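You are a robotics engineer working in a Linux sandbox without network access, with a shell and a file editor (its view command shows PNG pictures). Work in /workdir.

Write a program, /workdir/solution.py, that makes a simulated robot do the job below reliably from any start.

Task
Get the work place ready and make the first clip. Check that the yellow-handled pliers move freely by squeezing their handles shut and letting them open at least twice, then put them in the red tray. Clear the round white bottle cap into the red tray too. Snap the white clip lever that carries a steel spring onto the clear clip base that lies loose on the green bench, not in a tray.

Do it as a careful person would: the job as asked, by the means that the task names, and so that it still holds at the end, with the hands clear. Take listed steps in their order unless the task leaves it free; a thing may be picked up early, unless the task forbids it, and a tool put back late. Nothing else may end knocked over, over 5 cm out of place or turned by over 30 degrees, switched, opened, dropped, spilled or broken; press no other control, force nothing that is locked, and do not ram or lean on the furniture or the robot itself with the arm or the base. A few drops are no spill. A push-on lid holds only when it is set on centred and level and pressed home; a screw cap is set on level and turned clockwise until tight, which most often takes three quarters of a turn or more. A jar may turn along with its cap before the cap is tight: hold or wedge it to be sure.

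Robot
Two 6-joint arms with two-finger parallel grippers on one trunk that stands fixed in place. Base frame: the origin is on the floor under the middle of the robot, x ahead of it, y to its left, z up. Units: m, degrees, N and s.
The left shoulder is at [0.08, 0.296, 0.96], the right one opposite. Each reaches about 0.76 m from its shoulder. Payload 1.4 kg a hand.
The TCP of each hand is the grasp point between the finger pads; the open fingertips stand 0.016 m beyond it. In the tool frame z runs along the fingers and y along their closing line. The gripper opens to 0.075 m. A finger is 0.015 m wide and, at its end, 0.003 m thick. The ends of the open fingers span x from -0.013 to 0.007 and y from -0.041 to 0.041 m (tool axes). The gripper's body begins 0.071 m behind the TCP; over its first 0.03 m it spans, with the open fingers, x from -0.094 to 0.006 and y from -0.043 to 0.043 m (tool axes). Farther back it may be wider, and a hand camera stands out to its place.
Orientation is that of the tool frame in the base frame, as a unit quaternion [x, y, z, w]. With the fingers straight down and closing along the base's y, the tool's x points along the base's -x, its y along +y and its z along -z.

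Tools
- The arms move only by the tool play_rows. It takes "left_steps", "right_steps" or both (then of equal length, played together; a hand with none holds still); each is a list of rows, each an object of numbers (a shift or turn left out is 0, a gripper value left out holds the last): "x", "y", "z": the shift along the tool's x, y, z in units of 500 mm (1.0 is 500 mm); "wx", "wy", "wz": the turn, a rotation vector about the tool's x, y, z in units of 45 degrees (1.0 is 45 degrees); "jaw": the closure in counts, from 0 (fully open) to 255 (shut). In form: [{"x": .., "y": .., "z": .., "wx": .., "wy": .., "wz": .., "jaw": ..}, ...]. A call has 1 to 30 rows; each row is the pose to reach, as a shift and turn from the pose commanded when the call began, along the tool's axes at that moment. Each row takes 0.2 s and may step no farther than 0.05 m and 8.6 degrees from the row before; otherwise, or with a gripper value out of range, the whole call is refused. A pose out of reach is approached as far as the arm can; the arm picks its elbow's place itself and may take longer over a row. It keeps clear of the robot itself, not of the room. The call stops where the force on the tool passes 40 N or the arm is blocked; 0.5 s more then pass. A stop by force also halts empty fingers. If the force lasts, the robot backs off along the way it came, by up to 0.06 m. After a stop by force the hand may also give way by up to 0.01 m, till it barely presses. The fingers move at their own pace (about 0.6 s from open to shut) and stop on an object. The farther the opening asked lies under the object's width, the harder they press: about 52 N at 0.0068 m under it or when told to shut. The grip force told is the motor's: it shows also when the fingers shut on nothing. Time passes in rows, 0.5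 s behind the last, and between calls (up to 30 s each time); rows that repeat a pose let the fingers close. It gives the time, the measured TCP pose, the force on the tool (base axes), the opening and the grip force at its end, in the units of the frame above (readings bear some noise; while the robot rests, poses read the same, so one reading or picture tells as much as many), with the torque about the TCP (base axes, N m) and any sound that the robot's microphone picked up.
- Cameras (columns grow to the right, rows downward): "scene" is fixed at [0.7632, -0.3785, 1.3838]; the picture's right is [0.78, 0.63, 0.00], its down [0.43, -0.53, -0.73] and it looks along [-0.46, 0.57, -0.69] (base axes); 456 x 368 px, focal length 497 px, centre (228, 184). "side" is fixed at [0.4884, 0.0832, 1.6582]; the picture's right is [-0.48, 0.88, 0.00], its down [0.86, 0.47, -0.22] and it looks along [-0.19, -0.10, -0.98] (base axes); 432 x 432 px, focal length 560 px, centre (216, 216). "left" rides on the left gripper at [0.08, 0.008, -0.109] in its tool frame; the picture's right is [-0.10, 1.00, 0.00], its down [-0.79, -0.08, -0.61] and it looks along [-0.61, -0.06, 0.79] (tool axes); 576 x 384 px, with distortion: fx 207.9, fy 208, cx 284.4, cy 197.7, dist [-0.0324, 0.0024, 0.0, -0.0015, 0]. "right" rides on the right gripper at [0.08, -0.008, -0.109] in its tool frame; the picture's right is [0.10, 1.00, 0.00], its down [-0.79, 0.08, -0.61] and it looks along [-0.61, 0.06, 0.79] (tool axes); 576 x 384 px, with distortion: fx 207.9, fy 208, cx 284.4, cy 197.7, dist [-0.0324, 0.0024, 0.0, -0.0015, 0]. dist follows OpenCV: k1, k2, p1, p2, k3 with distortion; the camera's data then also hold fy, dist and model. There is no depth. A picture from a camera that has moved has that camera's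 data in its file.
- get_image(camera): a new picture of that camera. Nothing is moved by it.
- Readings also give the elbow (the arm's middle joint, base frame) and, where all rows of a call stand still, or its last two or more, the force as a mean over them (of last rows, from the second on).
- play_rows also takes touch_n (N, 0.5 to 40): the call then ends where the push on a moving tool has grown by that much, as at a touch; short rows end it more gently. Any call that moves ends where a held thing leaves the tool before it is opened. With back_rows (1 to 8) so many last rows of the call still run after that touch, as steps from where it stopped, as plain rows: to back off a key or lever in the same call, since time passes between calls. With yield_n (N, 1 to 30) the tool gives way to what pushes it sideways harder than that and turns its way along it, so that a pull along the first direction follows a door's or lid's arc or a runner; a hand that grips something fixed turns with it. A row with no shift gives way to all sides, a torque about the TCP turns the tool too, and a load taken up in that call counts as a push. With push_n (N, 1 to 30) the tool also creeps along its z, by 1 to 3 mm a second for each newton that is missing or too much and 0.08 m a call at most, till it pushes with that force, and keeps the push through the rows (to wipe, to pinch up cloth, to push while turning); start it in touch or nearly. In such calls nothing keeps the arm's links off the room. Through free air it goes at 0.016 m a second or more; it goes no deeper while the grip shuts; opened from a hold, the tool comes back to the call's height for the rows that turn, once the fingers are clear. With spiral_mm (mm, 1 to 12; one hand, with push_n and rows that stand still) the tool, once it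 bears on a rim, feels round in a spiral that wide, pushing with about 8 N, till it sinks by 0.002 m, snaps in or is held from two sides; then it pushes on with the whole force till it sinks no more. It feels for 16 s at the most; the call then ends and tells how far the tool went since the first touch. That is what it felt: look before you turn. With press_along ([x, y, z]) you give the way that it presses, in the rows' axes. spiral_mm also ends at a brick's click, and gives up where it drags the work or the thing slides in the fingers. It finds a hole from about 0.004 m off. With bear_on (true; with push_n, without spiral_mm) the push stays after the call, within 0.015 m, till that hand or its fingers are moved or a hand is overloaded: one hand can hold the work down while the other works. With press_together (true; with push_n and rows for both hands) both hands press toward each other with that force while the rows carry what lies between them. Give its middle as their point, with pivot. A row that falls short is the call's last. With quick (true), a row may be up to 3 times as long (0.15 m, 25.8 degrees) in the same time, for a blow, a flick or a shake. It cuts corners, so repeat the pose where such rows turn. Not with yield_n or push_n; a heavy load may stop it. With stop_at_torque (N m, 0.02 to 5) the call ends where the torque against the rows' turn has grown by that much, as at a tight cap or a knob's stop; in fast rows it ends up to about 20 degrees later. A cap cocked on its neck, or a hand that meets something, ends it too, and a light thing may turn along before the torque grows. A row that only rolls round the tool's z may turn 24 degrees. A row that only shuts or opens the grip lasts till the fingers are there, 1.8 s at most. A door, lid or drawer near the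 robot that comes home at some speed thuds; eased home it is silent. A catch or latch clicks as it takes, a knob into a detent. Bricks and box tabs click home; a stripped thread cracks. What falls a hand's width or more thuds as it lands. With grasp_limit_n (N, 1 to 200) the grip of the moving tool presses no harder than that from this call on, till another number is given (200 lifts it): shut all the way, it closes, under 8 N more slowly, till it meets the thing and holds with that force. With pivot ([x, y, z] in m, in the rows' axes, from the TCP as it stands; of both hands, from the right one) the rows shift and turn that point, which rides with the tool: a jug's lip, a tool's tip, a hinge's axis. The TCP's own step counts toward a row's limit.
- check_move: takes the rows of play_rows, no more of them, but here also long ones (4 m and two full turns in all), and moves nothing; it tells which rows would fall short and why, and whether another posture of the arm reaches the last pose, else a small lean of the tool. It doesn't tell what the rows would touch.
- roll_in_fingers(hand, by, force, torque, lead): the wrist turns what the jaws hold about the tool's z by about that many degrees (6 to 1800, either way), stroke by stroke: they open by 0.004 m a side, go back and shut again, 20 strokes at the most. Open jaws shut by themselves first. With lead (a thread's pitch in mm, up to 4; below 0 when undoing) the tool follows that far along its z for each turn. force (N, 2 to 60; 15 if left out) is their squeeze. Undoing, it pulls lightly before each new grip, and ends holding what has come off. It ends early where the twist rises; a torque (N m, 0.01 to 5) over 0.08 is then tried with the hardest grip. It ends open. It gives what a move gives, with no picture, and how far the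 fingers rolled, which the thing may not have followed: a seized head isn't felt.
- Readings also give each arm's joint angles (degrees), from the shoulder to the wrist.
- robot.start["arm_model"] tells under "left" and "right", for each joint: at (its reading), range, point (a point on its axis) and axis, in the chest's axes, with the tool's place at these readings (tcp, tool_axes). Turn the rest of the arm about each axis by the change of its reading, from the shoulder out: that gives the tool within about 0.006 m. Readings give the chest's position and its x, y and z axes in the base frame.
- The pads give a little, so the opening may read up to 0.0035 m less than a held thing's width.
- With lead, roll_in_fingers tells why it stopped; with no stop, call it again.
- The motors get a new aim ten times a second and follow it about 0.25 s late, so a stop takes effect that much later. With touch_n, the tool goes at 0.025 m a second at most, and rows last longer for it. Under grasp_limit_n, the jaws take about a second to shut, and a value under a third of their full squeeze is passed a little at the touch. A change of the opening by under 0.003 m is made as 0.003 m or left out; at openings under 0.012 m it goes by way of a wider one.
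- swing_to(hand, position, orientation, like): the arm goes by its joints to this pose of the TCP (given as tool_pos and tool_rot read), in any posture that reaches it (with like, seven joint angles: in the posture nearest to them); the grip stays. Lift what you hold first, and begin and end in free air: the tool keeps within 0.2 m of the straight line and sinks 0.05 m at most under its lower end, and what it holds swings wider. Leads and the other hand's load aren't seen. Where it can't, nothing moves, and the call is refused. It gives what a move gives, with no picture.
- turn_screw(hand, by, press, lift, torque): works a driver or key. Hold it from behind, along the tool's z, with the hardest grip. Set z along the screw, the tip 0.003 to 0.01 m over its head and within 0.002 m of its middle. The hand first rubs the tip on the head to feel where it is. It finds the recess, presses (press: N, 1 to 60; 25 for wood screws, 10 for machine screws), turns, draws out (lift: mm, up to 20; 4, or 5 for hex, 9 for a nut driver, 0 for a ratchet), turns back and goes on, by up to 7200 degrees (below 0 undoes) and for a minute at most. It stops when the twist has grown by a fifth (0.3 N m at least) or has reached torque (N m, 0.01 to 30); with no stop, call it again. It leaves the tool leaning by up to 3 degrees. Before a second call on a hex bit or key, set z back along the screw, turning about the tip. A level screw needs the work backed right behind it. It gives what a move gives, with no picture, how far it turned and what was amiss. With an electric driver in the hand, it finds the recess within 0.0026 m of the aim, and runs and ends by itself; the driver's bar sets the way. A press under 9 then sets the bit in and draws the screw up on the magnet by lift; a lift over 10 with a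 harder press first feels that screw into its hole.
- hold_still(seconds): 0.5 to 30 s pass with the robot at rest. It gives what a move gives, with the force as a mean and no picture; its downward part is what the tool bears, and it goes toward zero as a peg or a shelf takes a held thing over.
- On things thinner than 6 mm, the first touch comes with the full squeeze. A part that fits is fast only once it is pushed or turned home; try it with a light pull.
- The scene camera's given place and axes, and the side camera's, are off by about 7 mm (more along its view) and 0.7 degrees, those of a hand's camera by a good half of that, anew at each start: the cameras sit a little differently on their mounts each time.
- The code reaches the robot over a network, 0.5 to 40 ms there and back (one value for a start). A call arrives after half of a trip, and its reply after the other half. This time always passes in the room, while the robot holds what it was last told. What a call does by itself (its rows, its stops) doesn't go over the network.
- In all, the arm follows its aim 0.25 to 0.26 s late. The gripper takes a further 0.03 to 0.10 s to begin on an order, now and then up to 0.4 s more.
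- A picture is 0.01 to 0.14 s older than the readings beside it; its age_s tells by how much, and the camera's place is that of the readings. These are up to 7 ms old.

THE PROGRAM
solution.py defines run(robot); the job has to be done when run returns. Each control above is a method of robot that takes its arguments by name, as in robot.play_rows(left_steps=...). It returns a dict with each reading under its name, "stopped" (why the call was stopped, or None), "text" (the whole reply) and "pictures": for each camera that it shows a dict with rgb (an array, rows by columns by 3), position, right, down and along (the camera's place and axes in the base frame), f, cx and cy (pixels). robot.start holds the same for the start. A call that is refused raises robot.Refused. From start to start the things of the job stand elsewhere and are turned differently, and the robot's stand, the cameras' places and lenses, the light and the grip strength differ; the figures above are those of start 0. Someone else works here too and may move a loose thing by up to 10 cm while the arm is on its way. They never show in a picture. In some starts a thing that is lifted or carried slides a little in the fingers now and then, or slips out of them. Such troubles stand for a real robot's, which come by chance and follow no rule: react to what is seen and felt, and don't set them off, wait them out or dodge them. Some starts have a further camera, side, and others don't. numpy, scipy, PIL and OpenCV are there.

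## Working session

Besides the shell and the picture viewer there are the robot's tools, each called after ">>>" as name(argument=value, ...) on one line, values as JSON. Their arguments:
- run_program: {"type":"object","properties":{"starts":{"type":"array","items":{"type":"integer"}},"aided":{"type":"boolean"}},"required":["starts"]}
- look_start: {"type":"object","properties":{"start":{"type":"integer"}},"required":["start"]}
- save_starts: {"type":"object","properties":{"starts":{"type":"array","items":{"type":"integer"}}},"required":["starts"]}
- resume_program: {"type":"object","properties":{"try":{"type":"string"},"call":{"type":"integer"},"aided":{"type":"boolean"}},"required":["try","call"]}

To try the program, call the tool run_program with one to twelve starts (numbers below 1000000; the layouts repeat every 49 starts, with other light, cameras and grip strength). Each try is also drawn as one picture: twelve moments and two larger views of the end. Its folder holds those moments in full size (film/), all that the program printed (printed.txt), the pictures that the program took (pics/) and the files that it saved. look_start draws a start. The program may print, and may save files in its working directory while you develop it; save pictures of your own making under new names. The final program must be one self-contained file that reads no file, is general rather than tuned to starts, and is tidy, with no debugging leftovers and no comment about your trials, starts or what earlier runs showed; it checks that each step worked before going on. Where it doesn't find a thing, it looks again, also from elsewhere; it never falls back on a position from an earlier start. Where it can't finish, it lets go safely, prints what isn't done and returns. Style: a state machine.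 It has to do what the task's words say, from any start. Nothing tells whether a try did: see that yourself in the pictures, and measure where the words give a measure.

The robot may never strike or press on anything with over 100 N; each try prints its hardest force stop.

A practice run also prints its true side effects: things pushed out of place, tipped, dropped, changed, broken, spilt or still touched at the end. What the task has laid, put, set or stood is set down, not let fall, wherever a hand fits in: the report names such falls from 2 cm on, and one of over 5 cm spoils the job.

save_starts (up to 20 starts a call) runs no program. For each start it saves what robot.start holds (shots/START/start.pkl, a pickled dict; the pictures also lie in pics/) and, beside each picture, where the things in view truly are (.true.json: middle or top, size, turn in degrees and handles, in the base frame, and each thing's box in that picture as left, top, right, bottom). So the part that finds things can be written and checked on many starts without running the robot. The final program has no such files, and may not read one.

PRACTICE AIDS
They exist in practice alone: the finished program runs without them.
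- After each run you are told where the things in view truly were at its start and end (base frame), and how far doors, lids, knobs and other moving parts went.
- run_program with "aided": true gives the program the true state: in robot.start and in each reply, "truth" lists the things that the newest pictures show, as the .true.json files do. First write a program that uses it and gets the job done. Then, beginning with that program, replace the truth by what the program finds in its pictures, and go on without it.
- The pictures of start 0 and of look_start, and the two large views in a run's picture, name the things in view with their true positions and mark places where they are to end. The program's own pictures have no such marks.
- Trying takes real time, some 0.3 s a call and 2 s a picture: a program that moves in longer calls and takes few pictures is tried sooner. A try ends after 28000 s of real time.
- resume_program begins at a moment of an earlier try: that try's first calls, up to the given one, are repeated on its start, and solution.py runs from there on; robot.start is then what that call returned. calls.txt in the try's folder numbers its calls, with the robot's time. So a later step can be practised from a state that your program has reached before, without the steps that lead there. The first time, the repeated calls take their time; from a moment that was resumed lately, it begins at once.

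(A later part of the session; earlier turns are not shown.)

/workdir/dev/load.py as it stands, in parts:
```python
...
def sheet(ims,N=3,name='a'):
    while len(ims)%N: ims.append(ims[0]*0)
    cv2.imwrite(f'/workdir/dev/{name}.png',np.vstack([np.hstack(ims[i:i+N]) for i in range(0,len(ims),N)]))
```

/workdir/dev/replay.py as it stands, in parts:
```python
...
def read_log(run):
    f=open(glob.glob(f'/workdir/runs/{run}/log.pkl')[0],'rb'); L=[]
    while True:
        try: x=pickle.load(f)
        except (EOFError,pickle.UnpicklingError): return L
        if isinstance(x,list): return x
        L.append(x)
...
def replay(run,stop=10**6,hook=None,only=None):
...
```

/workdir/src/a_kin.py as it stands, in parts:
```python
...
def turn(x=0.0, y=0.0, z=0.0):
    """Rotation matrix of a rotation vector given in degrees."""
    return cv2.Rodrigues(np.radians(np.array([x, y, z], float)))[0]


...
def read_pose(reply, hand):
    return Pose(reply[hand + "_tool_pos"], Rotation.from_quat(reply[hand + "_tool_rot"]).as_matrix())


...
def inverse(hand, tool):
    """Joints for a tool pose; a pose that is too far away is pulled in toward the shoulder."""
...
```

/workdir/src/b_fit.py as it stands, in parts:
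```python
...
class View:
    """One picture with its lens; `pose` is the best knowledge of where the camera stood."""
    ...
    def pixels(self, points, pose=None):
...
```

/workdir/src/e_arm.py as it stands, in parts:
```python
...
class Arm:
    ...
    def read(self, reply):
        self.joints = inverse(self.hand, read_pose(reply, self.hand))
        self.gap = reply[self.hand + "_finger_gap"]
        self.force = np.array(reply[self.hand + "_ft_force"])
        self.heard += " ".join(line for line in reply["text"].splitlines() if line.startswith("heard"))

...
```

```bash
cd /workdir && grep -v "lined\|lowered" runs/041_start59/dbg.txt | sed -n '/choose lever/,$p' | cut -c1-150 | head -120
```

```text
[131] choose lever left ease 2.1 face 0 lean 23 bank 0
[131] relay 1.8s base left ease 10.9 face 180 lean 20 bank 0 goal [425.  50.] 60
[152] reached base miss [ 1.39 -0.46 -0.41] q [-34.  59.  64.  39.   1.   0.]
[155] took base gap 13.7 held [ 2.54  0.   17.9 ]
[164] set down base
[167] confirmed base [ 7. -1.] 0 true z,tilt 753.0 0
[167] choose base left ease 12.0 face 0 lean 10 bank 0
[187] reached lever miss [0.13 0.24 0.45] q [-27.  46.  90.  40.  23.  71.]
[190] took lever gap 14.1 held [ 8.25  0.   14.14]
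   [call 191] stopped in row 27 (left hand): the held thing left the tool; the commanded pose is now the measured one []
Setback in snapping the lever onto the base: left arm: the lever slipped out of the fingers
[197] found lever [ 8. -2.] -5 True
[197] choose lever left ease 6.7 face 0 lean 23 bank 0
[197] choose base left ease 5.2 face 0 lean 10 bank 0
[215] reached lever miss [-0.54  0.34  0.17] q [-35.  49.  82.  49. -21. -82.]
[218] took lever gap 14.1 held [ 7.81  0.   14.03]
[223] behind gap 14.1 held [ 7.9  -0.1  14.03] q [-37.  50.  79.  54.  -8. -81.] T [-1.  2.  8.] 1 15|0
[232]   felt at z 2.7
[244]   missed at [-1.29 -0.72] z 4.7 T [-0. -1.  4.] 1 14|0
[265]   missed at [-0.86 -0.38] z 4.0 T [-1.  0.  4.] 0 14|0
[276]   missed at [-0.51  0.41] z 3.8 T [0. 1. 4.] 0 15|1
[285] behind gap 14.1 held [ 7.86 -0.16 14.03] q [-37.  50.  80.  53.  -8. -82.] T [-1.  2.  7.] 0 15|0
[293]   missed at [-0.21 -0.15] z 4.0 T [ 1. -0.  4.] 0 15|0
[317]   missed at [-0.39  0.41] z 3.9 T [1. 1. 4.] 0 15|1
[334]   missed at [-0.33 -0.67] z 4.3 T [ 1. -0.  5.] 0 15|0
[343] behind gap 14.1 held [ 7.94 -0.16 14.03] q [-38.  50.  80.  53.  -8. -82.] T [-2.  3.  6.] 0 15|0
[363]   missed at [ 0.09 -0.76] z 3.9 T [ 1. -1.  5.] -1 15|0
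[374]   missed at [ 0.16 -0.25] z 3.3 T [ 1. -0.  5.] -1 15|1
[399]   missed at [-1.14 -1.75] z 4.1 T [ 0. -1.  4.] -1 14|1
[404] behind gap 14.1 held [ 7.8  -0.2  14.03] q [-37.  50.  80.  53.  -8. -81.] T [-0.  3.  7.] 0 15|0
[422]   missed at [ 2.59 -0.12] z 2.7 T [0. 1. 2.] 1 14|9
[443]   missed at [-1.72  0.13] z 4.3 T [-1.  0.  4.] -1 10|0
[454]   missed at [ 1.99 -0.03] z 3.7 T [-0. -1.  2.] 1 10|6
[460] behind gap 14.1 held [ 7.81 -0.12 14.03] q [-39.  49.  80.  52.  -8. -79.] T [-1.  3.  7.] 0 15|0
[470]   missed at [-1.42 -1.82] z 4.9 T [-1. -2.  4.] 0 14|0
[497]   missed at [-1.05 -0.62] z 3.9 T [-0. -1.  4.] 0 14|1
[506]   missed at [-0.72  0.54] z 3.8 T [0. 1. 4.] 0 14|1
[515] behind gap 14.1 held [ 7.98 -0.22 14.03] q [-39.  50.  80.  52.  -8. -79.] T [-3.  2.  7.] 0 15|0
[533]   missed at [-0.42 -0.68] z 4.1 T [ 0. -1.  4.] 0 15|0
[538]   missed at [-0.18 -0.59] z 4.0 T [ 1. -0.  4.] -1 15|0
[563]   missed at [ 0.21 -0.06] z 3.9 T [1. 0. 5.] -1 15|0
[569] behind gap 14.1 held [ 7.96 -0.21 14.03] q [-39.  50.  80.  52.  -8. -78.] T [-0.  2.  7.] 0 15|0
[577]   missed at [-0.94  0.6 ] z 4.0 T [ 1. -0.  4.] 1 15|0
[590]   missed at [-0.9  -0.06] z 3.8 T [ 1. -0.  4.] 1 15|0
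[609]   missed at [ 0.06 -0.96] z 3.9 T [ 1. -1.  4.] -1 15|0
[616] behind gap 14.1 held [ 7.77 -0.22 14.03] q [-39.  50.  79.  53.  -8. -77.] T [-0.  2.  8.] 0 15|0
[624]   missed at [0.31 0.23] z 3.6 T [ 1. -0.  5.] 0 15|1
[634]   missed at [-0.53  0.01] z 3.4 T [-0. -0.  3.] 0 14|1
[655]   missed at [0.08 0.65] z 4.5 T [ 1. -0.  5.] 0 15|1
[663] behind gap 14.1 held [ 7.72 -0.19 14.03] q [-39.  50.  79.  53.  -8. -77.] T [-0.  3.  7.] 2 15|0
[677]   missed at [-0.8   0.07] z 4.0 T [-1.  0.  4.] 2 15|0
[691]   missed at [ 0.12 -0.24] z 3.8 T [1. 0. 4.] 1 15|0
[696]   missed at [-0.1  -0.49] z 4.2 T [ 2. -0.  5.] 1 15|0
[705] behind gap 14.1 held [ 7.97 -0.2  14.03] q [-39.  50.  79.  53.  -8. -78.] T [-1.  3.  7.] 0 15|0
[715]   missed at [ 0.39 -1.35] z 3.9 T [ 1. -1.  4.] 2 15|0
[746]   missed at [1.   1.41] z 3.8 T [2. 2. 5.] -1 15|0
[767]   missed at [0.54 0.11] z 3.9 T [1. 0. 5.] -1 15|1
Setback in snapping the lever onto the base: the posts did not enter the lever's notches
[776] set down lever
[776] choose lever left ease 11.1 face 0 lean 23 bank 0
[776] choose base left ease 4.1 face 0 lean 10 bank 0
[792] reached lever miss [-0.2   0.25 -0.51] q [-35.  41.  98.  42. -21. -84.]
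[795] took lever gap 14.1 held [ 7.55  0.   13.4 ]
[800] behind gap 14.1 held [ 8.04  0.02 13.4 ] q [-39.  51.  78.  54.  -8. -77.] T [-3.  3.  8.] -1 2|0
[811]   felt at z 3.9
[827]   missed at [-1.01 -0.04] z 4.1 T [-0. -0.  3.] -1 1|0
[840]   missed at [-0.84 -0.99] z 4.0 T [ 0. -1.  3.] -1 1|0
[857]   missed at [-0.44 -0.89] z 3.9 T [ 0. -1.  3.] -1 1|0
[866] behind gap 14.1 held [ 8.02  0.02 13.4 ] q [-39.  50.  78.  54.  -8. -78.] T [-0.  2.  9.] -1 0|0
[893]   missed at [-0.53 -0.25] z 3.7 T [ 1. -1.  3.] 0 1|0
[914]   missed at [-0.53 -0.33] z 4.1 T [1. 0. 3.] -1 0|0
[923]   missed at [-0.26 -0.18] z 3.8 T [ 2. -0.  4.] 0 0|0
[931] behind gap 14.1 held [ 8.86 -0.11 13.4 ] q [-39.  50.  78.  54.  -8. -78.] T [-1.  3.  8.] 0 1|0
[958]   missed at [0.31 1.11] z 4.1 T [1. 2. 3.] -1 1|0
[990]   missed at [-0.05  1.08] z 3.7 T [1. 1. 3.] -1 1|1
```

```bash
cd /workdir && cat dev/replay.py | head -120; cat dev/load.py
```

```text
# usage: exec this, then job=replay(run,stop) ; the logged replies are fed in order
exec(open('/workdir/dev/load.py').read())
def read_log(run):
    f=open(glob.glob(f'/workdir/runs/{run}/log.pkl')[0],'rb'); L=[]
    while True:
        try: x=pickle.load(f)
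        except (EOFError,pickle.UnpicklingError): return L
        if isinstance(x,list): return x
        L.append(x)
class Stop(Exception): pass
class Fake:
    class Refused(Exception): pass
    def __init__(s,run,stop):
        s.L=read_log(run); s.start=s.L[0][2]; s.i=0; s.stop=stop; s.extra=0
    def __getattr__(s,n):
        def f(**k):
            s.i+=1
            if s.i>s.stop or s.i>=len(s.L): s.i-=1; raise Stop('end')
            if s.L[s.i][0]!=n and n=='play_rows':
                s.i-=1; s.extra+=1
                if s.extra>40: raise Stop('diverged')
                return [l for l in s.L[:s.i+1] if l[0]!='get_image'][-1][2]
            while s.L[s.i][0]!=n:
                for a in s.job.arms.values(): a.read(s.L[s.i][2])
                s.i+=1
            s.extra=0
            if n=='get_image' and k!=s.L[s.i][1]: raise Stop('other camera')
            if 'refused' in s.L[s.i][2]: raise s.Refused(s.L[s.i][2]['refused'])
            return s.L[s.i][2]
        return f
def replay(run,stop=10**6,hook=None,only=None):
    global FK
    FK=Fake(run,stop)
    if only: Job.STATES={k:v for k,v in Job.STATES.items() if k in only}
    FK.job=job=Job(FK)
    if hook: hook(job)
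    try: job.run()
    except Stop as e: print('stopped:',e,FK.i)
    return job
def verbose(lo,hi):
    old=Sighting.__init__
    def new(s,view,kind,guess):
        old(s,view,kind,guess)
        if lo<=FK.i<=hi: print('  [%d] fit %s like %.2f shown %.2f size %.0f moved %s %.0f'%(FK.i,kind.name,s.likeness,s.shown,s.size,((s.pose.pos-guess.pos)*1000).round(1),wrap(s.pose.yaw-guess.yaw)))
    Sighting.__init__=new
    ot=Estimate.take_sighting
    def ts(E,s):
        r=s.measure_of(E.camera(s.view),E.place(s.kind))-s.measure; ok=ot(E,s)
        if lo<=FK.i<=hi: print('  [%d]   take %s res %.1f %.1f %.1f %.1f%% %s'%(FK.i,s.kind.name,r[0],r[1],wrap(r[2]) if s.kind.period else 0,r[3]*100,'' if ok else 'REJ'))
        return ok
    Estimate.take_sighting=ts
    tr=Eyes.track
    def t(e,view,kind):
        r=tr(e,view,kind)
        if lo<=FK.i<=hi and e.estimate.knows(kind) and not r: print('  [%d] track %s failed; shows %.2f doubt %.1f'%(FK.i,kind.name,kind.share_shown(view,e.estimate.place(kind)),1000*e.estimate.doubt(view,kind)))
        return r
    Eyes.track=t
def overlay(view,parts,K=3,margin=25,size=None):
    uv=np.vstack([view.pixels(p(s.points)) for s,p in parts]); lo=np.maximum(uv.min(0)-margin,0).astype(int); hi=np.minimum(uv.max(0)+margin,view.rgb.shape[1::-1]).astype(int)
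    if size: K=min(size[0]/(hi-lo)[0],size[1]/(hi-lo)[1])
    im=cv2.resize(np.uint8(view.rgb[lo[1]:hi[1],lo[0]:hi[0],::-1]),None,fx=K,fy=K,interpolation=cv2.INTER_CUBIC)
    lab=np.zeros(im.shape[:2],np.uint8); n=0
    for s,p in parts:
        for m,c in zip(s.materials,s.loops(p)): cv2.fillPoly(lab,[np.round(((view.pixels(c)-lo+.5)*K-.5)*16).astype(np.int32)],m and m+n,cv2.LINE_8,4)
        n+=5
    e=(lab!=np.roll(lab,1,0))|(lab!=np.roll(lab,1,1)); im[e]=(255,0,255)
    if size: im=cv2.copyMakeBorder(im,0,900,0,900,0)[:size[1],:size[0]]
    return im
def collect(calls,names=None):
    out=[]; old=Sighting.__init__
    def new(s,view,kind,guess):
        old(s,view,kind,guess)
        if FK.i in calls and (names is None or kind.name in names): s.call=FK.i; s.cam=view.pose; out.append(s)
    Sighting.__init__=new
    return out
def draw(S,size=(500,330),N=3):
    ims=[]
    for s in S:
        im=overlay(s.view.from_pose(s.cam),s.kind.parts(s.pose),size=size); cv2.putText(im,'%d %s %.2f'%(s.call,s.kind.name,s.likeness),(3,16),0,.55,(0,255,255),2); ims.append(im)
    sheet(ims,N)
def pics(run,calls,size=(400,267)):
    L=Fake(run,0).L; ims=[]
    for i in calls:
        im=cv2.resize(np.uint8(L[i][2]['pictures'][L[i][1]['camera']]['rgb'][...,::-1]),size,interpolation=cv2.INTER_AREA); cv2.putText(im,'%s:%d'%(run[-2:],i),(3,16),0,.55,(0,255,255),2); ims.append(im)
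    return ims
def piccalls(run,lo,hi): return [i for i,l in enumerate(Fake(run,0).L) if l[0]=='get_image' and lo<=i<=hi]
def moves(run,names=('long-nose pliers','white bottle cap','clear clip base','sprung white clip lever','red reject tray')):
    last={}
    for i,(n,k,r) in enumerate(Fake(run,0).L):
        for t in r.get('truth',[]):
            if t['name'] in names:
                p=np.array(t['centre'])*1000; o=last.get(t['name'])
                if o is not None and (np.linalg.norm(p-o[1])>4 or abs(wrap(t['yaw']-o[2]))>8): print('  %s moved between %d and %d: %s yaw %d tilt %d'%(t['name'],o[0],i,(p-o[1]).round(),wrap(t['yaw']-o[2]),t['tilt']))
                last[t['name']]=(i,p,t['yaw'])
def roommap(job,K=3):
    R=job.room; H=np.zeros(GRID_SIZE[:2]); d=R.solid.data; c=R.cells(d); np.maximum.at(H,tuple(c.T),d[:,2]-BENCH_Z+.005)
    im=cv2.applyColorMap(np.uint8(np.clip(H/.145*255,0,255)),cv2.COLORMAP_JET); im[H==0]=(60,60,60); im[(H==0)&(R.elbow_room>0)]=(200,200,200)
    im=cv2.resize(im,None,fx=K,fy=K,interpolation=cv2.INTER_NEAREST)
    px=lambda p:(((p-GRID_CORNER)[...,:2]/CELL+.5)*K)[...,::-1].round().astype(np.int32)
    for k in job.estimate.things():
        for c in k.shape.loops(job.estimate.place(k)@k.rest): cv2.polylines(im,[np.ascontiguousarray(px(c))],True,(0,0,0))
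    return im,px
def with_down_look(after=None):
    lift=Seating.lift
    def l(s):
        s.see_base_end()
        if after: after(s)
        lift(s)
    Seating.lift=l
def truth():
    T={}
    for l in FK.L[max(0,FK.i-30):FK.i+1]:
        for t in l[2].get('truth',[]): T[t['name']]=t
    return T
import pickle,sys,time,json,glob,os
for f in sorted(glob.glob('/workdir/'+os.environ.get('SRC','src')+'/[a-z]_*.py')): exec(compile(open(f).read(),f,'exec'))
np.set_printoptions(precision=2,suppress=True,linewidth=200)
TN={'tray':'red reject tray','pliers':'long-nose pliers','cap':'white bottle cap','base':'clear clip base','lever':'sprung white clip lever'}
def true_poses(things):
    T={t['name']:t for t in things}; P={}
    for k,n in TN.items():
        if n in T: P[k]=on_bench(T[n]['centre'],T[n]['yaw'])
    if 'reject tray' in T and 'tray' not in P: P['tray']=on_bench(T['reject tray']['top'],T['reject tray']['yaw'])
    if 'pliers handle' in T and 'pliers' in P: P['pliers']=on_bench(T['pliers handle']['pivot'],T['long-nose pliers']['yaw']-3)
    return P
def shot_things(i,cams=('scene','side','left','right')):
    return sum([json.load(open(f'/workdir/shots/{i}/pics/000_{c}.true.json'))['things'] for c in cams],[])
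def shot(i): return pickle.load(open(f'/workdir/shots/{i}/start.pkl','rb'))
def plot(series,title='',size=(420,300)):
    im=np.full((size[1],size[0],3),255,np.uint8); A=np.concatenate([np.ravel(s) for s in series]); lo,hi=A.min(),A.max()
    for s,c in zip(series,[(0,0,0),(255,0,0),(0,0,255),(0,160,0),(200,0,200)]):
        P=np.c_[np.linspace(8,size[0]-8,len(s)),size[1]-8-(np.array(s)-lo)/(hi-lo+1e-9)*(size[1]-30)].round().astype(np.int32)
        cv2.polylines(im,[P],False,c,1,cv2.LINE_AA); [cv2.circle(im,tuple(p),2,c,-1) for p in P]
    cv2.putText(im,'%s [%.2f..%.2f]'%(title,lo,hi),(3,14),0,.45,(0,0,0),1); return im
def sheet(ims,N=3,name='a'):
    while len(ims)%N: ims.append(ims[0]*0)
    cv2.imwrite(f'/workdir/dev/{name}.png',np.vstack([np.hstack(ims[i:i+N]) for i in range(0,len(ims),N)]))
```

```bash
cd /workdir && cat > dev/l1.py <<'E'
exec(open('/workdir/dev/replay.py').read())
for run,rng in (('041_start56',[(140,260),(880,909)]),('041_start59',[(168,225),(765,802)])):
    L=read_log(run); last=None; print(run)
    for i,(n,k,r) in enumerate(L):
        if not any(a<=i<=b for a,b in rng): continue
        for t in r.get('truth',[]):
            if t['name']=='sprung white clip lever':
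                v=(tuple(np.round(np.array(t['centre'])*1000)),t['yaw'],t['tilt'])
                if v!=last: print(i,n,v); last=v
    print(t)
E
python3 dev/l1.py | cut -c1-400
```

```text
041_start56
140 play_rows ((np.float64(486.0), np.float64(161.0), np.float64(754.0)), -135.0, 13)
158 play_rows ((np.float64(487.0), np.float64(161.0), np.float64(754.0)), -135.0, 12)
159 play_rows ((np.float64(489.0), np.float64(160.0), np.float64(754.0)), -135.0, 12)
160 play_rows ((np.float64(489.0), np.float64(160.0), np.float64(771.0)), -135.0, 12)
161 play_rows ((np.float64(492.0), np.float64(103.0), np.float64(778.0)), -138.0, 1)
162 play_rows ((np.float64(492.0), np.float64(103.0), np.float64(777.0)), -138.0, 1)
163 play_rows ((np.float64(490.0), np.float64(102.0), np.float64(766.0)), -139.0, 1)
165 play_rows ((np.float64(471.0), np.float64(87.0), np.float64(760.0)), -139.0, 2)
167 play_rows ((np.float64(475.0), np.float64(88.0), np.float64(760.0)), -139.0, 1)
169 play_rows ((np.float64(476.0), np.float64(88.0), np.float64(760.0)), -139.0, 0)
171 play_rows ((np.float64(478.0), np.float64(88.0), np.float64(760.0)), -139.0, 1)
173 play_rows ((np.float64(480.0), np.float64(86.0), np.float64(760.0)), -139.0, 1)
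175 play_rows ((np.float64(479.0), np.float64(86.0), np.float64(760.0)), -139.0, 1)
176 play_rows ((np.float64(479.0), np.float64(86.0), np.float64(762.0)), -139.0, 1)
178 play_rows ((np.float64(476.0), np.float64(86.0), np.float64(762.0)), -139.0, 0)
180 play_rows ((np.float64(474.0), np.float64(84.0), np.float64(762.0)), -139.0, 1)
182 play_rows ((np.float64(473.0), np.float64(85.0), np.float64(762.0)), -139.0, 1)
184 play_rows ((np.float64(476.0), np.float64(83.0), np.float64(763.0)), -139.0, 0)
185 get_image ((np.float64(476.0), np.float64(83.0), np.float64(763.0)), -139.0, 1)
186 play_rows ((np.float64(474.0), np.float64(84.0), np.float64(762.0)), -139.0, 0)
190 play_rows ((np.float64(472.0), np.float64(85.0), np.float64(760.0)), -139.0, 1)
192 play_rows ((np.float64(472.0), np.float64(86.0), np.float64(758.0)), -139.0, 1)
194 play_rows ((np.float64(472.0), np.float64(86.0), np.float64(758.0)), -138.0, 1)
196 play_rows ((np.float64(472.0), np.float64(86.0), np.float64(758.0)), -138.0, 3)
197 play_rows ((np.float64(472.0), np.float64(86.0), np.float64(758.0)), -138.0, 4)
198 play_rows ((np.float64(472.0), np.float64(86.0), np.float64(758.0)), -138.0, 6)
199 play_rows ((np.float64(472.0), np.float64(86.0), np.float64(758.0)), -138.0, 7)
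201 play_rows ((np.float64(472.0), np.float64(86.0), np.float64(759.0)), -138.0, 7)
202 play_rows ((np.float64(471.0), np.float64(86.0), np.float64(765.0)), -138.0, 8)
204 play_rows ((np.float64(434.0), np.float64(119.0), np.float64(800.0)), 120.0, 4)
205 play_rows ((np.float64(433.0), np.float64(119.0), np.float64(762.0)), 120.0, 4)
206 play_rows ((np.float64(434.0), np.float64(120.0), np.float64(762.0)), 120.0, 4)
208 play_rows ((np.float64(433.0), np.float64(121.0), np.float64(754.0)), 120.0, 4)
209 play_rows ((np.float64(433.0), np.float64(120.0), np.float64(754.0)), 120.0, 4)
210 play_rows ((np.float64(434.0), np.float64(120.0), np.float64(754.0)), 120.0, 4)
211 play_rows ((np.float64(435.0), np.float64(120.0), np.float64(752.0)), 120.0, 4)
213 play_rows ((np.float64(435.0), np.float64(120.0), np.float64(751.0)), 120.0, 0)
242 play_rows ((np.float64(435.0), np.float64(120.0), np.float64(751.0)), 119.0, 1)
244 play_rows ((np.float64(434.0), np.float64(120.0), np.float64(768.0)), 119.0, 0)
245 play_rows ((np.float64(489.0), np.float64(96.0), np.float64(774.0)), -139.0, 13)
246 play_rows ((np.float64(489.0), np.float64(96.0), np.float64(773.0)), -139.0, 13)
247 play_rows ((np.float64(487.0), np.float64(97.0), np.float64(764.0)), -139.0, 13)
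249 play_rows ((np.float64(472.0), np.float64(87.0), np.float64(760.0)), -138.0, 13)
251 play_rows ((np.float64(473.0), np.float64(89.0), np.float64(758.0)), -137.0, 12)
253 play_rows ((np.float64(474.0), np.float64(88.0), np.float64(758.0)), -137.0, 12)
255 play_rows ((np.float64(478.0), np.float64(88.0), np.float64(758.0)), -137.0, 12)
256 get_image ((np.float64(477.0), np.float64(88.0), np.float64(758.0)), -137.0, 12)
257 play_rows ((np.float64(475.0), np.float64(89.0), np.float64(759.0)), -137.0, 12)
259 play_rows ((np.float64(478.0), np.float64(88.0), np.float64(758.0)), -137.0, 11)
880 play_rows ((np.float64(487.0), np.float64(78.0), np.float64(760.0)), -152.0, 13)
881 play_rows ((np.float64(486.0), np.float64(79.0), np.float64(759.0)), -152.0, 13)
883 play_rows ((np.float64(488.0), np.float64(78.0), np.float64(761.0)), -152.0, 12)
884 play_rows ((np.float64(507.0), np.float64(120.0), np.float64(794.0)), 150.0, 1)
885 play_rows ((np.float64(508.0), np.float64(119.0), np.float64(762.0)), 150.0, 1)
886 play_rows ((np.float64(509.0), np.float64(120.0), np.float64(760.0)), 150.0, 1)
887 play_rows ((np.float64(511.0), np.float64(120.0), np.float64(759.0)), 150.0, 1)
888 play_rows ((np.float64(510.0), np.float64(121.0), np.float64(752.0)), 150.0, 1)
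889 play_rows ((np.float64(510.0), np.float64(122.0), np.float64(751.0)), 150.0, 1)
890 play_rows ((np.float64(511.0), np.float64(121.0), np.float64(751.0)), 150.0, 1)
893 play_rows ((np.float64(511.0), np.float64(121.0), np.float64(751.0)), 150.0, 0)
{'name': 'finished spring clip', 'centre': [0.768, 0.045, 0.757], 'size': [0.031, 0.014, 0.007], 'yaw': -175.0, 'tilt': 0, 'foot_top_z': [0.754, 0.761]}
041_start59
168 play_rows ((np.float64(451.0), np.float64(126.0), np.float64(754.0)), -135.0, 13)
188 play_rows ((np.float64(451.0), np.float64(126.0), np.float64(754.0)), -135.0, 12)
190 play_rows ((np.float64(450.0), np.float64(126.0), np.float64(771.0)), -135.0, 12)
191 play_rows ((np.float64(405.0), np.float64(31.0), np.float64(754.0)), 62.0, 0)
216 play_rows ((np.float64(406.0), np.float64(30.0), np.float64(755.0)), 62.0, 2)
218 play_rows ((np.float64(405.0), np.float64(31.0), np.float64(772.0)), 62.0, 2)
219 play_rows ((np.float64(404.0), np.float64(29.0), np.float64(778.0)), 61.0, 14)
220 play_rows ((np.float64(403.0), np.float64(30.0), np.float64(778.0)), 61.0, 14)
221 play_rows ((np.float64(403.0), np.float64(31.0), np.float64(765.0)), 61.0, 15)
223 play_rows ((np.float64(413.0), np.float64(50.0), np.float64(762.0)), 61.0, 15)
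225 play_rows ((np.float64(414.0), np.float64(49.0), np.float64(762.0)), 61.0, 14)
765 play_rows ((np.float64(412.0), np.float64(41.0), np.float64(759.0)), 62.0, 15)
768 play_rows ((np.float64(413.0), np.float64(41.0), np.float64(760.0)), 62.0, 15)
769 play_rows ((np.float64(365.0), np.float64(50.0), np.float64(798.0)), 61.0, 2)
770 play_rows ((np.float64(364.0), np.float64(52.0), np.float64(761.0)), 60.0, 2)
771 play_rows ((np.float64(365.0), np.float64(51.0), np.float64(759.0)), 61.0, 2)
772 play_rows ((np.float64(364.0), np.float64(52.0), np.float64(754.0)), 61.0, 2)
775 play_rows ((np.float64(365.0), np.float64(53.0), np.float64(754.0)), 59.0, 13)
795 play_rows ((np.float64(365.0), np.float64(53.0), np.float64(773.0)), 59.0, 13)
796 play_rows ((np.float64(403.0), np.float64(19.0), np.float64(779.0)), 63.0, 1)
797 play_rows ((np.float64(402.0), np.float64(19.0), np.float64(778.0)), 63.0, 1)
798 play_rows ((np.float64(402.0), np.float64(20.0), np.float64(766.0)), 63.0, 1)
800 play_rows ((np.float64(408.0), np.float64(38.0), np.float64(762.0)), 62.0, 2)
802 play_rows ((np.float64(411.0), np.float64(37.0), np.float64(763.0)), 62.0, 1)
{'name': 'finished spring clip', 'centre': [0.703, 0.038, 0.757], 'size': [0.031, 0.014, 0.007], 'yaw': -138.0, 'tilt': 0, 'foot_top_z': [0.754, 0.761]}
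```

```bash
cd /workdir && cat > dev/l2.py <<'E'
exec(open('/workdir/dev/replay.py').read())
ims=[]
for run,rng in (('041_start56',[(143,157),(216,241)]),('041_start59',[(170,187),(199,215),(778,792)])):
    L=read_log(run)
    for a,b in rng:
        cs=[i for i in range(a,b) if L[i][0]=='get_image']
        for i in (cs[1],cs[2],cs[-1]):
            r=L[i][2]; cam=L[i][1]['camera']; v=View(cam,r['pictures'][cam])
            t=[t for t in r['truth'] if t['name']=='sprung white clip lever']
            uv=v.pixels(np.array(t[0]['centre'])).round().astype(int) if t else np.array([288,230])
            uv=np.array([288,215]) if 0 else uv
            c=v.rgb[max(uv[1]-45,0):uv[1]+45,max(uv[0]-60,0):uv[0]+60,::-1]
            im=cv2.resize(np.uint8(c),(400,300),interpolation=cv2.INTER_CUBIC); cv2.putText(im,'%s:%d'%(run[-2:],i),(3,16),0,.55,(0,255,255),2); ims.append(im)
sheet(ims,3)
L=read_log('041_start56')
for i in (140,213,230):
  for t in L[i][2]['truth']:
    if 'spr' in t['name'] and 'fin' not in t['name'] and 'press' not in t['name']: print(i,t)
L=read_log('041_start59')
for i in (170,205,785):
  for t in L[i][2]['truth']:
    if 'spr' in t['name'] and 'fin' not in t['name'] and 'press' not in t['name']: print(i,t)
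E
python3 dev/l2.py | cut -c1-400
```

```text
140 {'name': 'sprung white clip lever', 'centre': [0.486, 0.161, 0.754], 'size': [0.022, 0.018, 0.002], 'yaw': -135.0, 'tilt': 13, 'foot_top_z': [0.75, 0.757]}
213 {'name': 'steel clip spring', 'centre': [0.437, 0.115, 0.753], 'size': [0.005, 0.008, 0.007], 'yaw': 120.0, 'tilt': 0, 'foot_top_z': [0.75, 0.757]}
213 {'name': 'sprung white clip lever', 'centre': [0.435, 0.12, 0.751], 'size': [0.022, 0.018, 0.002], 'yaw': 120.0, 'tilt': 0, 'foot_top_z': [0.75, 0.752]}
230 {'name': 'steel clip spring', 'centre': [0.437, 0.115, 0.753], 'size': [0.005, 0.008, 0.007], 'yaw': 120.0, 'tilt': 0, 'foot_top_z': [0.75, 0.757]}
230 {'name': 'sprung white clip lever', 'centre': [0.435, 0.12, 0.751], 'size': [0.022, 0.018, 0.002], 'yaw': 120.0, 'tilt': 0, 'foot_top_z': [0.75, 0.752]}
170 {'name': 'steel clip spring', 'centre': [0.455, 0.13, 0.754], 'size': [0.005, 0.008, 0.007], 'yaw': -135.0, 'tilt': 13, 'foot_top_z': [0.75, 0.758]}
170 {'name': 'sprung white clip lever', 'centre': [0.451, 0.126, 0.754], 'size': [0.022, 0.018, 0.002], 'yaw': -135.0, 'tilt': 13, 'foot_top_z': [0.75, 0.757]}
205 {'name': 'sprung white clip lever', 'centre': [0.405, 0.031, 0.754], 'size': [0.022, 0.018, 0.002], 'yaw': 62.0, 'tilt': 0, 'foot_top_z': [0.753, 0.756]}
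205 {'name': 'steel clip spring', 'centre': [0.403, 0.027, 0.753], 'size': [0.005, 0.008, 0.007], 'yaw': 62.0, 'tilt': 0, 'foot_top_z': [0.75, 0.757]}
785 {'name': 'sprung white clip lever', 'centre': [0.365, 0.053, 0.754], 'size': [0.022, 0.018, 0.002], 'yaw': 59.0, 'tilt': 13, 'foot_top_z': [0.75, 0.757]}
785 {'name': 'steel clip spring', 'centre': [0.362, 0.048, 0.754], 'size': [0.005, 0.008, 0.007], 'yaw': 59.0, 'tilt': 13, 'foot_top_z': [0.75, 0.758]}
```

View /workdir/dev/a.png

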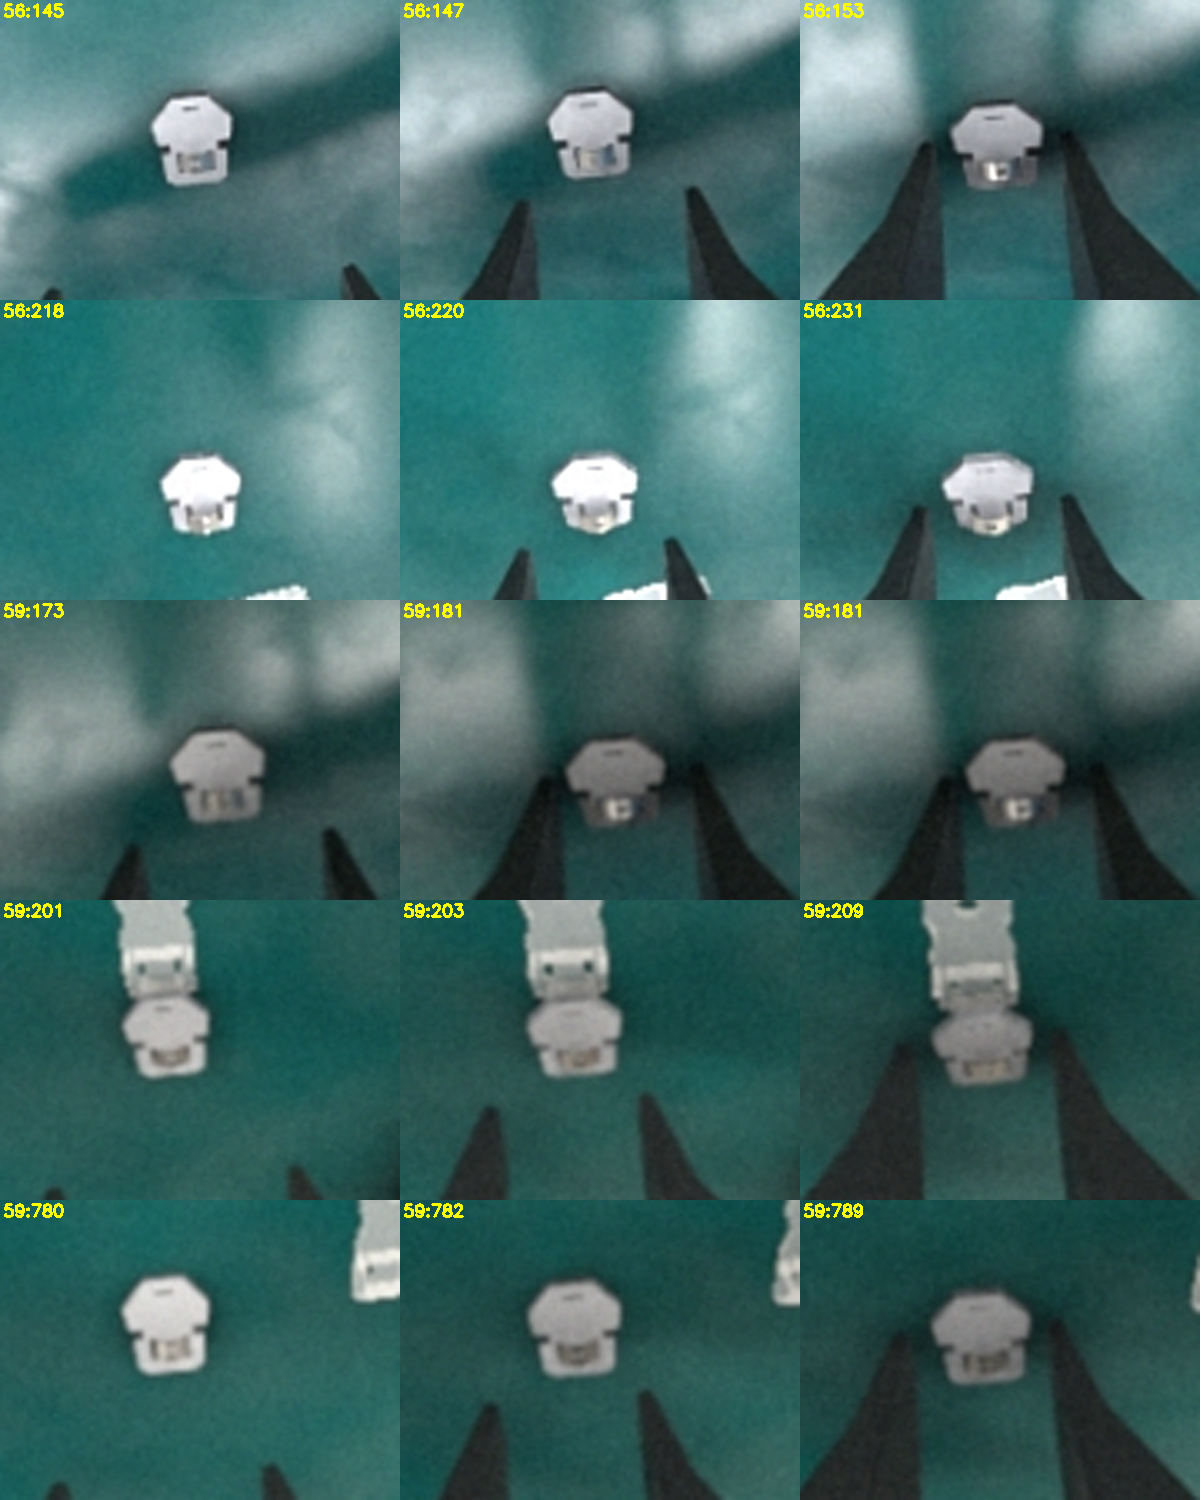

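```bash
cd /workdir && cat > dev/l3.py <<'E'
exec(open('/workdir/dev/replay.py').read())
def show(run,a,b):
    L=read_log(run); last=None; print(run)
    for i in range(a,min(b,len(L))):
        T={t['name']:t for t in L[i][2].get('truth',[])}
        l,s,ba=T.get('sprung white clip lever'),T.get('steel clip spring'),T.get('clear clip base')
        v=' | '.join('%s z %.0f %s t%d'%(n,t['centre'][2]*1000-750,(np.array(t['foot_top_z'])*1000-750).round(),t['tilt']) for n,t in (('L',l),('S',s),('B',ba)) if t)
        if l and s: v+=' rel %s'%((np.array(s['centre'])-l['centre'])@turn(z=l['yaw'])*1000).round(1)
        if v!=last and l: print(i,L[i][0][:4],v, [x for x in L[i][2].get('text','').splitlines() if 'heard' in x]); last=v
show('041_start56',157,216)
show('041_start54',228,254)
E
python3 dev/l3.py | cut -c1-200
```

```text
041_start56
157 get_ L z 4 [0. 7.] t13 | S z 4 [0. 8.] t13 | B z 3 [0. 7.] t0 rel [-5.7  0.   0. ] []
158 play L z 4 [1. 8.] t12 | S z 4 [0. 8.] t12 | B z 3 [0. 7.] t0 rel [-5.7  0.   0. ] []
160 play L z 21 [18. 25.] t12 | S z 21 [17. 25.] t12 | B z 3 [0. 7.] t0 rel [-5.7  0.   0. ] []
161 play L z 28 [27. 29.] t1 | S z 27 [23. 30.] t1 | B z 3 [0. 7.] t0 rel [-5.6 -0.3 -1. ] []
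162 play L z 27 [26. 28.] t1 | S z 26 [22. 29.] t1 | B z 3 [0. 7.] t0 rel [-5.6 -0.3 -1. ] []
163 play L z 16 [14. 17.] t1 | S z 15 [11. 18.] t1 | B z 3 [0. 7.] t0 rel [-5.   0.4 -1. ] []
165 play L z 10 [ 8. 11.] t2 | S z 9 [ 5. 12.] t2 | B z 3 [0. 7.] t0 rel [-5.6 -0.4 -1. ] []
167 play L z 10 [ 9. 11.] t1 | S z 9 [ 6. 13.] t1 | B z 3 [0. 7.] t0 rel [-4.2 -0.3 -1. ] []
169 play L z 10 [ 9. 11.] t0 | S z 9 [ 6. 13.] t0 | B z 3 [0. 7.] t0 rel [-5.   0.4 -1. ] []
171 play L z 10 [ 9. 11.] t1 | S z 9 [ 6. 13.] t1 | B z 3 [0. 7.] t0 rel [-5.   0.4 -1. ] []
173 play L z 10 [ 9. 12.] t1 | S z 10 [ 6. 13.] t1 | B z 3 [0. 7.] t0 rel [-5.   0.4  0. ] []
175 play L z 10 [ 9. 12.] t1 | S z 9 [ 6. 13.] t1 | B z 3 [0. 7.] t0 rel [-5.   0.4 -1. ] []
176 play L z 12 [11. 13.] t1 | S z 11 [ 8. 15.] t1 | B z 3 [0. 7.] t0 rel [-5.6 -0.4 -1. ] []
178 play L z 12 [11. 13.] t0 | S z 11 [ 8. 15.] t0 | B z 3 [0. 7.] t0 rel [-5.   0.4 -1. ] []
180 play L z 12 [11. 14.] t1 | S z 11 [ 8. 15.] t1 | B z 3 [0. 7.] t0 rel [-5.   0.4 -1. ] []
184 play L z 13 [11. 14.] t0 | S z 12 [ 8. 15.] t1 | B z 3 [0. 7.] t0 rel [-5.6 -0.4 -1. ] []
185 get_ L z 13 [11. 14.] t1 | S z 12 [ 8. 15.] t1 | B z 3 [0. 7.] t0 rel [-5.6 -0.4 -1. ] []
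186 play L z 12 [11. 14.] t0 | S z 12 [ 8. 15.] t0 | B z 3 [0. 7.] t0 rel [-5.6 -0.4  0. ] []
190 play L z 10 [ 9. 12.] t1 | S z 9 [ 6. 13.] t1 | B z 3 [0. 7.] t0 rel [-5.6 -0.4 -1. ] []
192 play L z 8 [7. 9.] t1 | S z 7 [ 4. 11.] t1 | B z 3 [0. 7.] t1 rel [-5.   0.4 -1. ] []
194 play L z 8 [7. 9.] t1 | S z 7 [ 3. 10.] t1 | B z 3 [-1.  7.] t1 rel [-5.   0.4 -1. ] []
195 play L z 8 [6. 9.] t1 | S z 7 [ 3. 10.] t1 | B z 3 [-1.  7.] t1 rel [-5.   0.4 -1. ] []
196 play L z 8 [ 6. 10.] t3 | S z 7 [ 3. 11.] t3 | B z 4 [0. 7.] t0 rel [-5.   0.4 -1. ] []
197 play L z 8 [ 6. 10.] t4 | S z 7 [ 3. 11.] t4 | B z 3 [0. 7.] t0 rel [-5.   0.4 -1. ] []
198 play L z 8 [ 6. 11.] t6 | S z 7 [ 3. 11.] t6 | B z 3 [0. 7.] t0 rel [-5.   0.4 -1. ] []
199 play L z 8 [ 6. 11.] t7 | S z 7 [ 3. 11.] t7 | B z 3 [0. 7.] t0 rel [-5.   0.4 -1. ] []
201 play L z 9 [ 6. 11.] t7 | S z 7 [ 3. 11.] t7 | B z 4 [0. 7.] t0 rel [-5.   0.4 -2. ] []
202 play L z 15 [12. 18.] t8 | S z 13 [10. 17.] t8 | B z 3 [0. 7.] t0 rel [-5.   0.4 -2. ] []
204 play L z 50 [48. 52.] t4 | S z 49 [46. 53.] t4 | B z 3 [0. 7.] t0 rel [-5.3  0.8 -1. ] []
205 play L z 12 [10. 14.] t4 | S z 12 [ 8. 15.] t4 | B z 3 [0. 7.] t0 rel [-5.8 -0.1  0. ] []
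206 play L z 12 [10. 14.] t4 | S z 11 [ 7. 15.] t4 | B z 3 [0. 7.] t0 rel [-5.3  0.8 -1. ] []
207 play L z 12 [10. 14.] t4 | S z 11 [ 8. 15.] t4 | B z 3 [0. 7.] t0 rel [-5.8 -0.1 -1. ] []
208 play L z 4 [2. 6.] t4 | S z 3 [0. 7.] t3 | B z 3 [0. 7.] t0 rel [-5.3  0.8 -1. ] []
209 play L z 4 [2. 6.] t4 | S z 3 [0. 7.] t3 | B z 3 [0. 7.] t0 rel [-5.  -0.6 -1. ] []
210 play L z 4 [2. 6.] t4 | S z 3 [-1.  7.] t3 | B z 3 [0. 7.] t0 rel [-4.5  0.3 -1. ] []
211 play L z 2 [0. 4.] t4 | S z 3 [0. 7.] t0 | B z 3 [0. 7.] t0 rel [-5.3  0.8  1. ] ['heard: pop']
213 play L z 1 [0. 2.] t0 | S z 3 [0. 7.] t0 | B z 3 [0. 7.] t0 rel [-5.3  0.8  2. ] []
041_start54
228 get_ L z 8 [ 6. 10.] t3 | S z 7 [ 3. 11.] t3 | B z 3 [0. 7.] t0 rel [-5.  -0.6 -1. ] []
229 play L z 8 [ 6. 10.] t3 | S z 7 [ 3. 11.] t3 | B z 3 [0. 7.] t1 rel [-5.  -0.6 -1. ] []
230 play L z 8 [ 6. 10.] t3 | S z 7 [ 3. 10.] t3 | B z 3 [0. 7.] t1 rel [-5.  -0.6 -1. ] []
232 play L z 8 [ 7. 10.] t3 | S z 7 [ 4. 11.] t3 | B z 3 [0. 7.] t0 rel [-5.  -0.6 -1. ] []
234 play L z 9 [ 7. 11.] t3 | S z 8 [ 4. 11.] t3 | B z 3 [0. 7.] t0 rel [-5.3  0.8 -1. ] []
236 play L z 8 [ 7. 10.] t3 | S z 7 [ 4. 11.] t3 | B z 3 [0. 7.] t0 rel [-5.  -0.6 -1. ] []
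240 play L z 6 [4. 8.] t4 | S z 5 [1. 8.] t4 | B z 4 [0. 8.] t2 rel [-5.  -0.6 -1. ] []
241 play L z 6 [4. 8.] t4 | S z 5 [1. 8.] t4 | B z 4 [0. 8.] t2 rel [-5.8 -0.1 -1. ] []
242 play L z 6 [4. 8.] t4 | S z 4 [1. 8.] t4 | B z 4 [-1.  8.] t2 rel [-5.8 -0.1 -2. ] []
243 play L z 5 [3. 7.] t4 | S z 4 [0. 8.] t4 | B z 3 [-1.  7.] t1 rel [-5.8 -0.1 -1. ] []
244 play L z 4 [2. 6.] t4 | S z 3 [-1.  7.] t3 | B z 3 [0. 7.] t1 rel [-5.3  0.8 -1. ] ['heard: snap']
245 play L z 4 [3. 6.] t4 | S z 3 [0. 7.] t3 | B z 4 [-1.  8.] t2 rel [-4.5  0.3 -1. ] []
246 play L z 12 [10. 14.] t4 | S z 11 [ 7. 15.] t4 | B z 11 [ 7. 16.] t4 rel [-5.8 -0.1 -1. ] []
248 play L z 5 [3. 7.] t4 | S z 3 [0. 7.] t3 | B z 4 [-1.  8.] t2 rel [-4.5  0.3 -2. ] []
249 play L z 4 [2. 6.] t4 | S z 3 [0. 7.] t3 | B z 4 [-1.  8.] t2 rel [-5.  -0.6 -1. ] []
250 play L z 5 [3. 7.] t4 | S z 3 [0. 7.] t3 | B z 4 [-1.  8.] t3 rel [-5.  -0.6 -2. ] []
251 play L z 4 [3. 6.] t0 | S z 4 [0. 7.] t0 | B z 3 [0. 7.] t0 rel [-5.  -0.6  0. ] []
```

```bash
cd /workdir && sed -n '/took lever/,/did not snap/p' runs/041_start56/dbg.txt | head -12 | cut -c1-160; grep -h "felt at" runs/039*/dbg.txt runs/041*/dbg.txt | awk '{print $5}' | sort -n | tr '\n' ' '; cat > dev/l4.py <<'E'
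exec(open('/workdir/dev/replay.py').read())
def show(run,a,b):
    L=read_log(run); print(run)
    for i in range(a,min(b,len(L))):
        r=L[i][2]
        T={t['name']:t for t in r.get('truth',[])}
        l,ba=T.get('sprung white clip lever'),T.get('clear clip base')
        if L[i][0]=='play_rows':
            q=inverse('left',read_pose(r,'left'))
            print(i,len(L[i][1]['left_steps']),'q',q.round(2),'F',r['left_ft_force'],'rel',((np.array(l['centre'])-ba['centre'])@turn(z=ba['yaw'])*1000+[2.8,0,-1]).round(1) if l and ba else '')
show('041_start56',161,195)
E
python3 dev/l4.py | cut -c1-200
```

```text
[160] took lever gap 14.3 held [ 8.16  0.   14.02]
[165] behind gap 14.3 held [ 9.37  0.18 14.02] q [-26.  51.  77.  46.   7.  65.] T [ 1. -2.  6.] 0 2|0
[172]   lined aim [-3.5  0. ] at [-4.1   1.45  7.15]
[176]   felt at z 6.6
[191]   lined aim [-0.4  0. ] at [-0.24 -0.22  4.46]
[193]   IN [-1.59 -1.58  1.31]
[194]     press 5 z 0.8 Fz 5.5 gap 14.3 
[195]     press 9 z -0.2 Fz 9.3 gap 14.3 
[196]     press 13 z -1.1 Fz 11.8 gap 14.3 
[197]     press 16 z -2.0 Fz 13.9 gap 14.3 
[198]     press 19 z -2.8 Fz 17.5 gap 14.3 
[199]     press 22 z -3.9 Fz 20.7 gap 14.3 
0.0 1.0 1.0 2.6 2.7 3.2 3.2 3.2 3.3 3.4 3.4 3.5 3.6 3.6 3.6 3.6 3.6 3.7 3.9 3.9 4.0 4.3 4.3 4.4 4.4 4.4 4.7 6.6 041_start56
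161 6 q [-22.68  51.51  71.2   49.49   7.48  62.46] F [2.8, -0.7, 0.3] rel [-25.5  -0.6  24. ]
162 1 q [-22.71  51.6   71.23  49.37   7.64  62.48] F [1.0, -0.2, -0.3] rel [-25.5  -0.6  23. ]
163 1 q [-22.89  52.53  72.4   47.46   6.83  62.21] F [2.1, -0.6, 1.0] rel [-23.3  -1.1  12. ]
165 5 q [-25.58  50.91  76.56  45.74   7.18  64.93] F [3.0, -0.4, -1.2] rel [ 0.8 -2.3  6. ]
167 1 q [-25.69  50.71  76.78  44.85   8.27  65.11] F [4.6, -2.5, -2.2] rel [-2.8 -0.4  6. ]
169 1 q [-25.66  50.74  76.73  44.54   8.43  65.15] F [0.1, -0.3, -2.0] rel [-3.6  0.3  6. ]
171 1 q [-25.75  50.75  76.72  44.3    8.85  65.23] F [0.5, -0.2, -1.1] rel [-5.1  1.6  6. ]
173 1 q [-25.73  50.81  76.79  43.51   8.69  65.06] F [1.2, -0.2, 2.1] rel [-5.3  4.4  6. ]
174 1 q [-25.78  50.88  76.63  43.69   8.77  65.11] F [0.1, 0.7, 1.8] rel [-5.3  4.4  6. ]
175 1 q [-25.84  50.44  77.23  43.29   8.7   65.16] F [3.3, -0.6, -2.3] rel [-4.5  3.7  6. ]
176 1 q [-25.86  50.38  76.82  44.09   8.71  65.2 ] F [4.6, -2.4, -3.2] rel [-4.5  3.7  8. ]
178 1 q [-25.88  50.37  77.05  44.36   8.21  65.25] F [3.7, -0.2, 0.0] rel [-2.3  1.8  8. ]
180 1 q [-25.87  50.44  76.99  44.51   7.55  65.15] F [-3.0, 2.2, 0.2] rel [0.5 2.  8. ]
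182 1 q [-25.85  50.48  76.89  45.06   7.55  65.17] F [-3.0, 1.1, -0.1] rel [0.6 0.6 8. ]
184 1 q [-25.96  50.52  76.64  44.55   7.82  65.36] F [6.2, -2.6, 0.4] rel [-0.3  4.   9. ]
186 1 q [-25.97  50.52  76.73  44.95   7.8   65.26] F [4.1, -2.5, 0.3] rel [0.5 2.  8. ]
188 1 q [-25.93  50.61  76.62  45.05   7.88  65.22] F [-0.3, 1.0, 1.5] rel [0.5 2.  8. ]
190 1 q [-26.01  50.92  76.5   45.46   7.97  65.54] F [2.9, -1.2, 0.4] rel [ 1.4 -0.1  6. ]
192 1 q [-25.95  51.28  76.52  45.32   8.05  65.5 ] F [-3.2, 1.9, 1.8] rel [ 0.7 -0.9  4. ]
193 1 q [-25.81  51.29  76.58  45.24   8.04  65.51] F [-6.4, 3.4, 2.9] rel [ 0.7 -0.9  4. ]
194 3 q [-25.82  51.22  76.84  44.88   8.05  65.5 ] F [0.2, -0.4, 5.5] rel [ 0.  -1.6  4. ]
```

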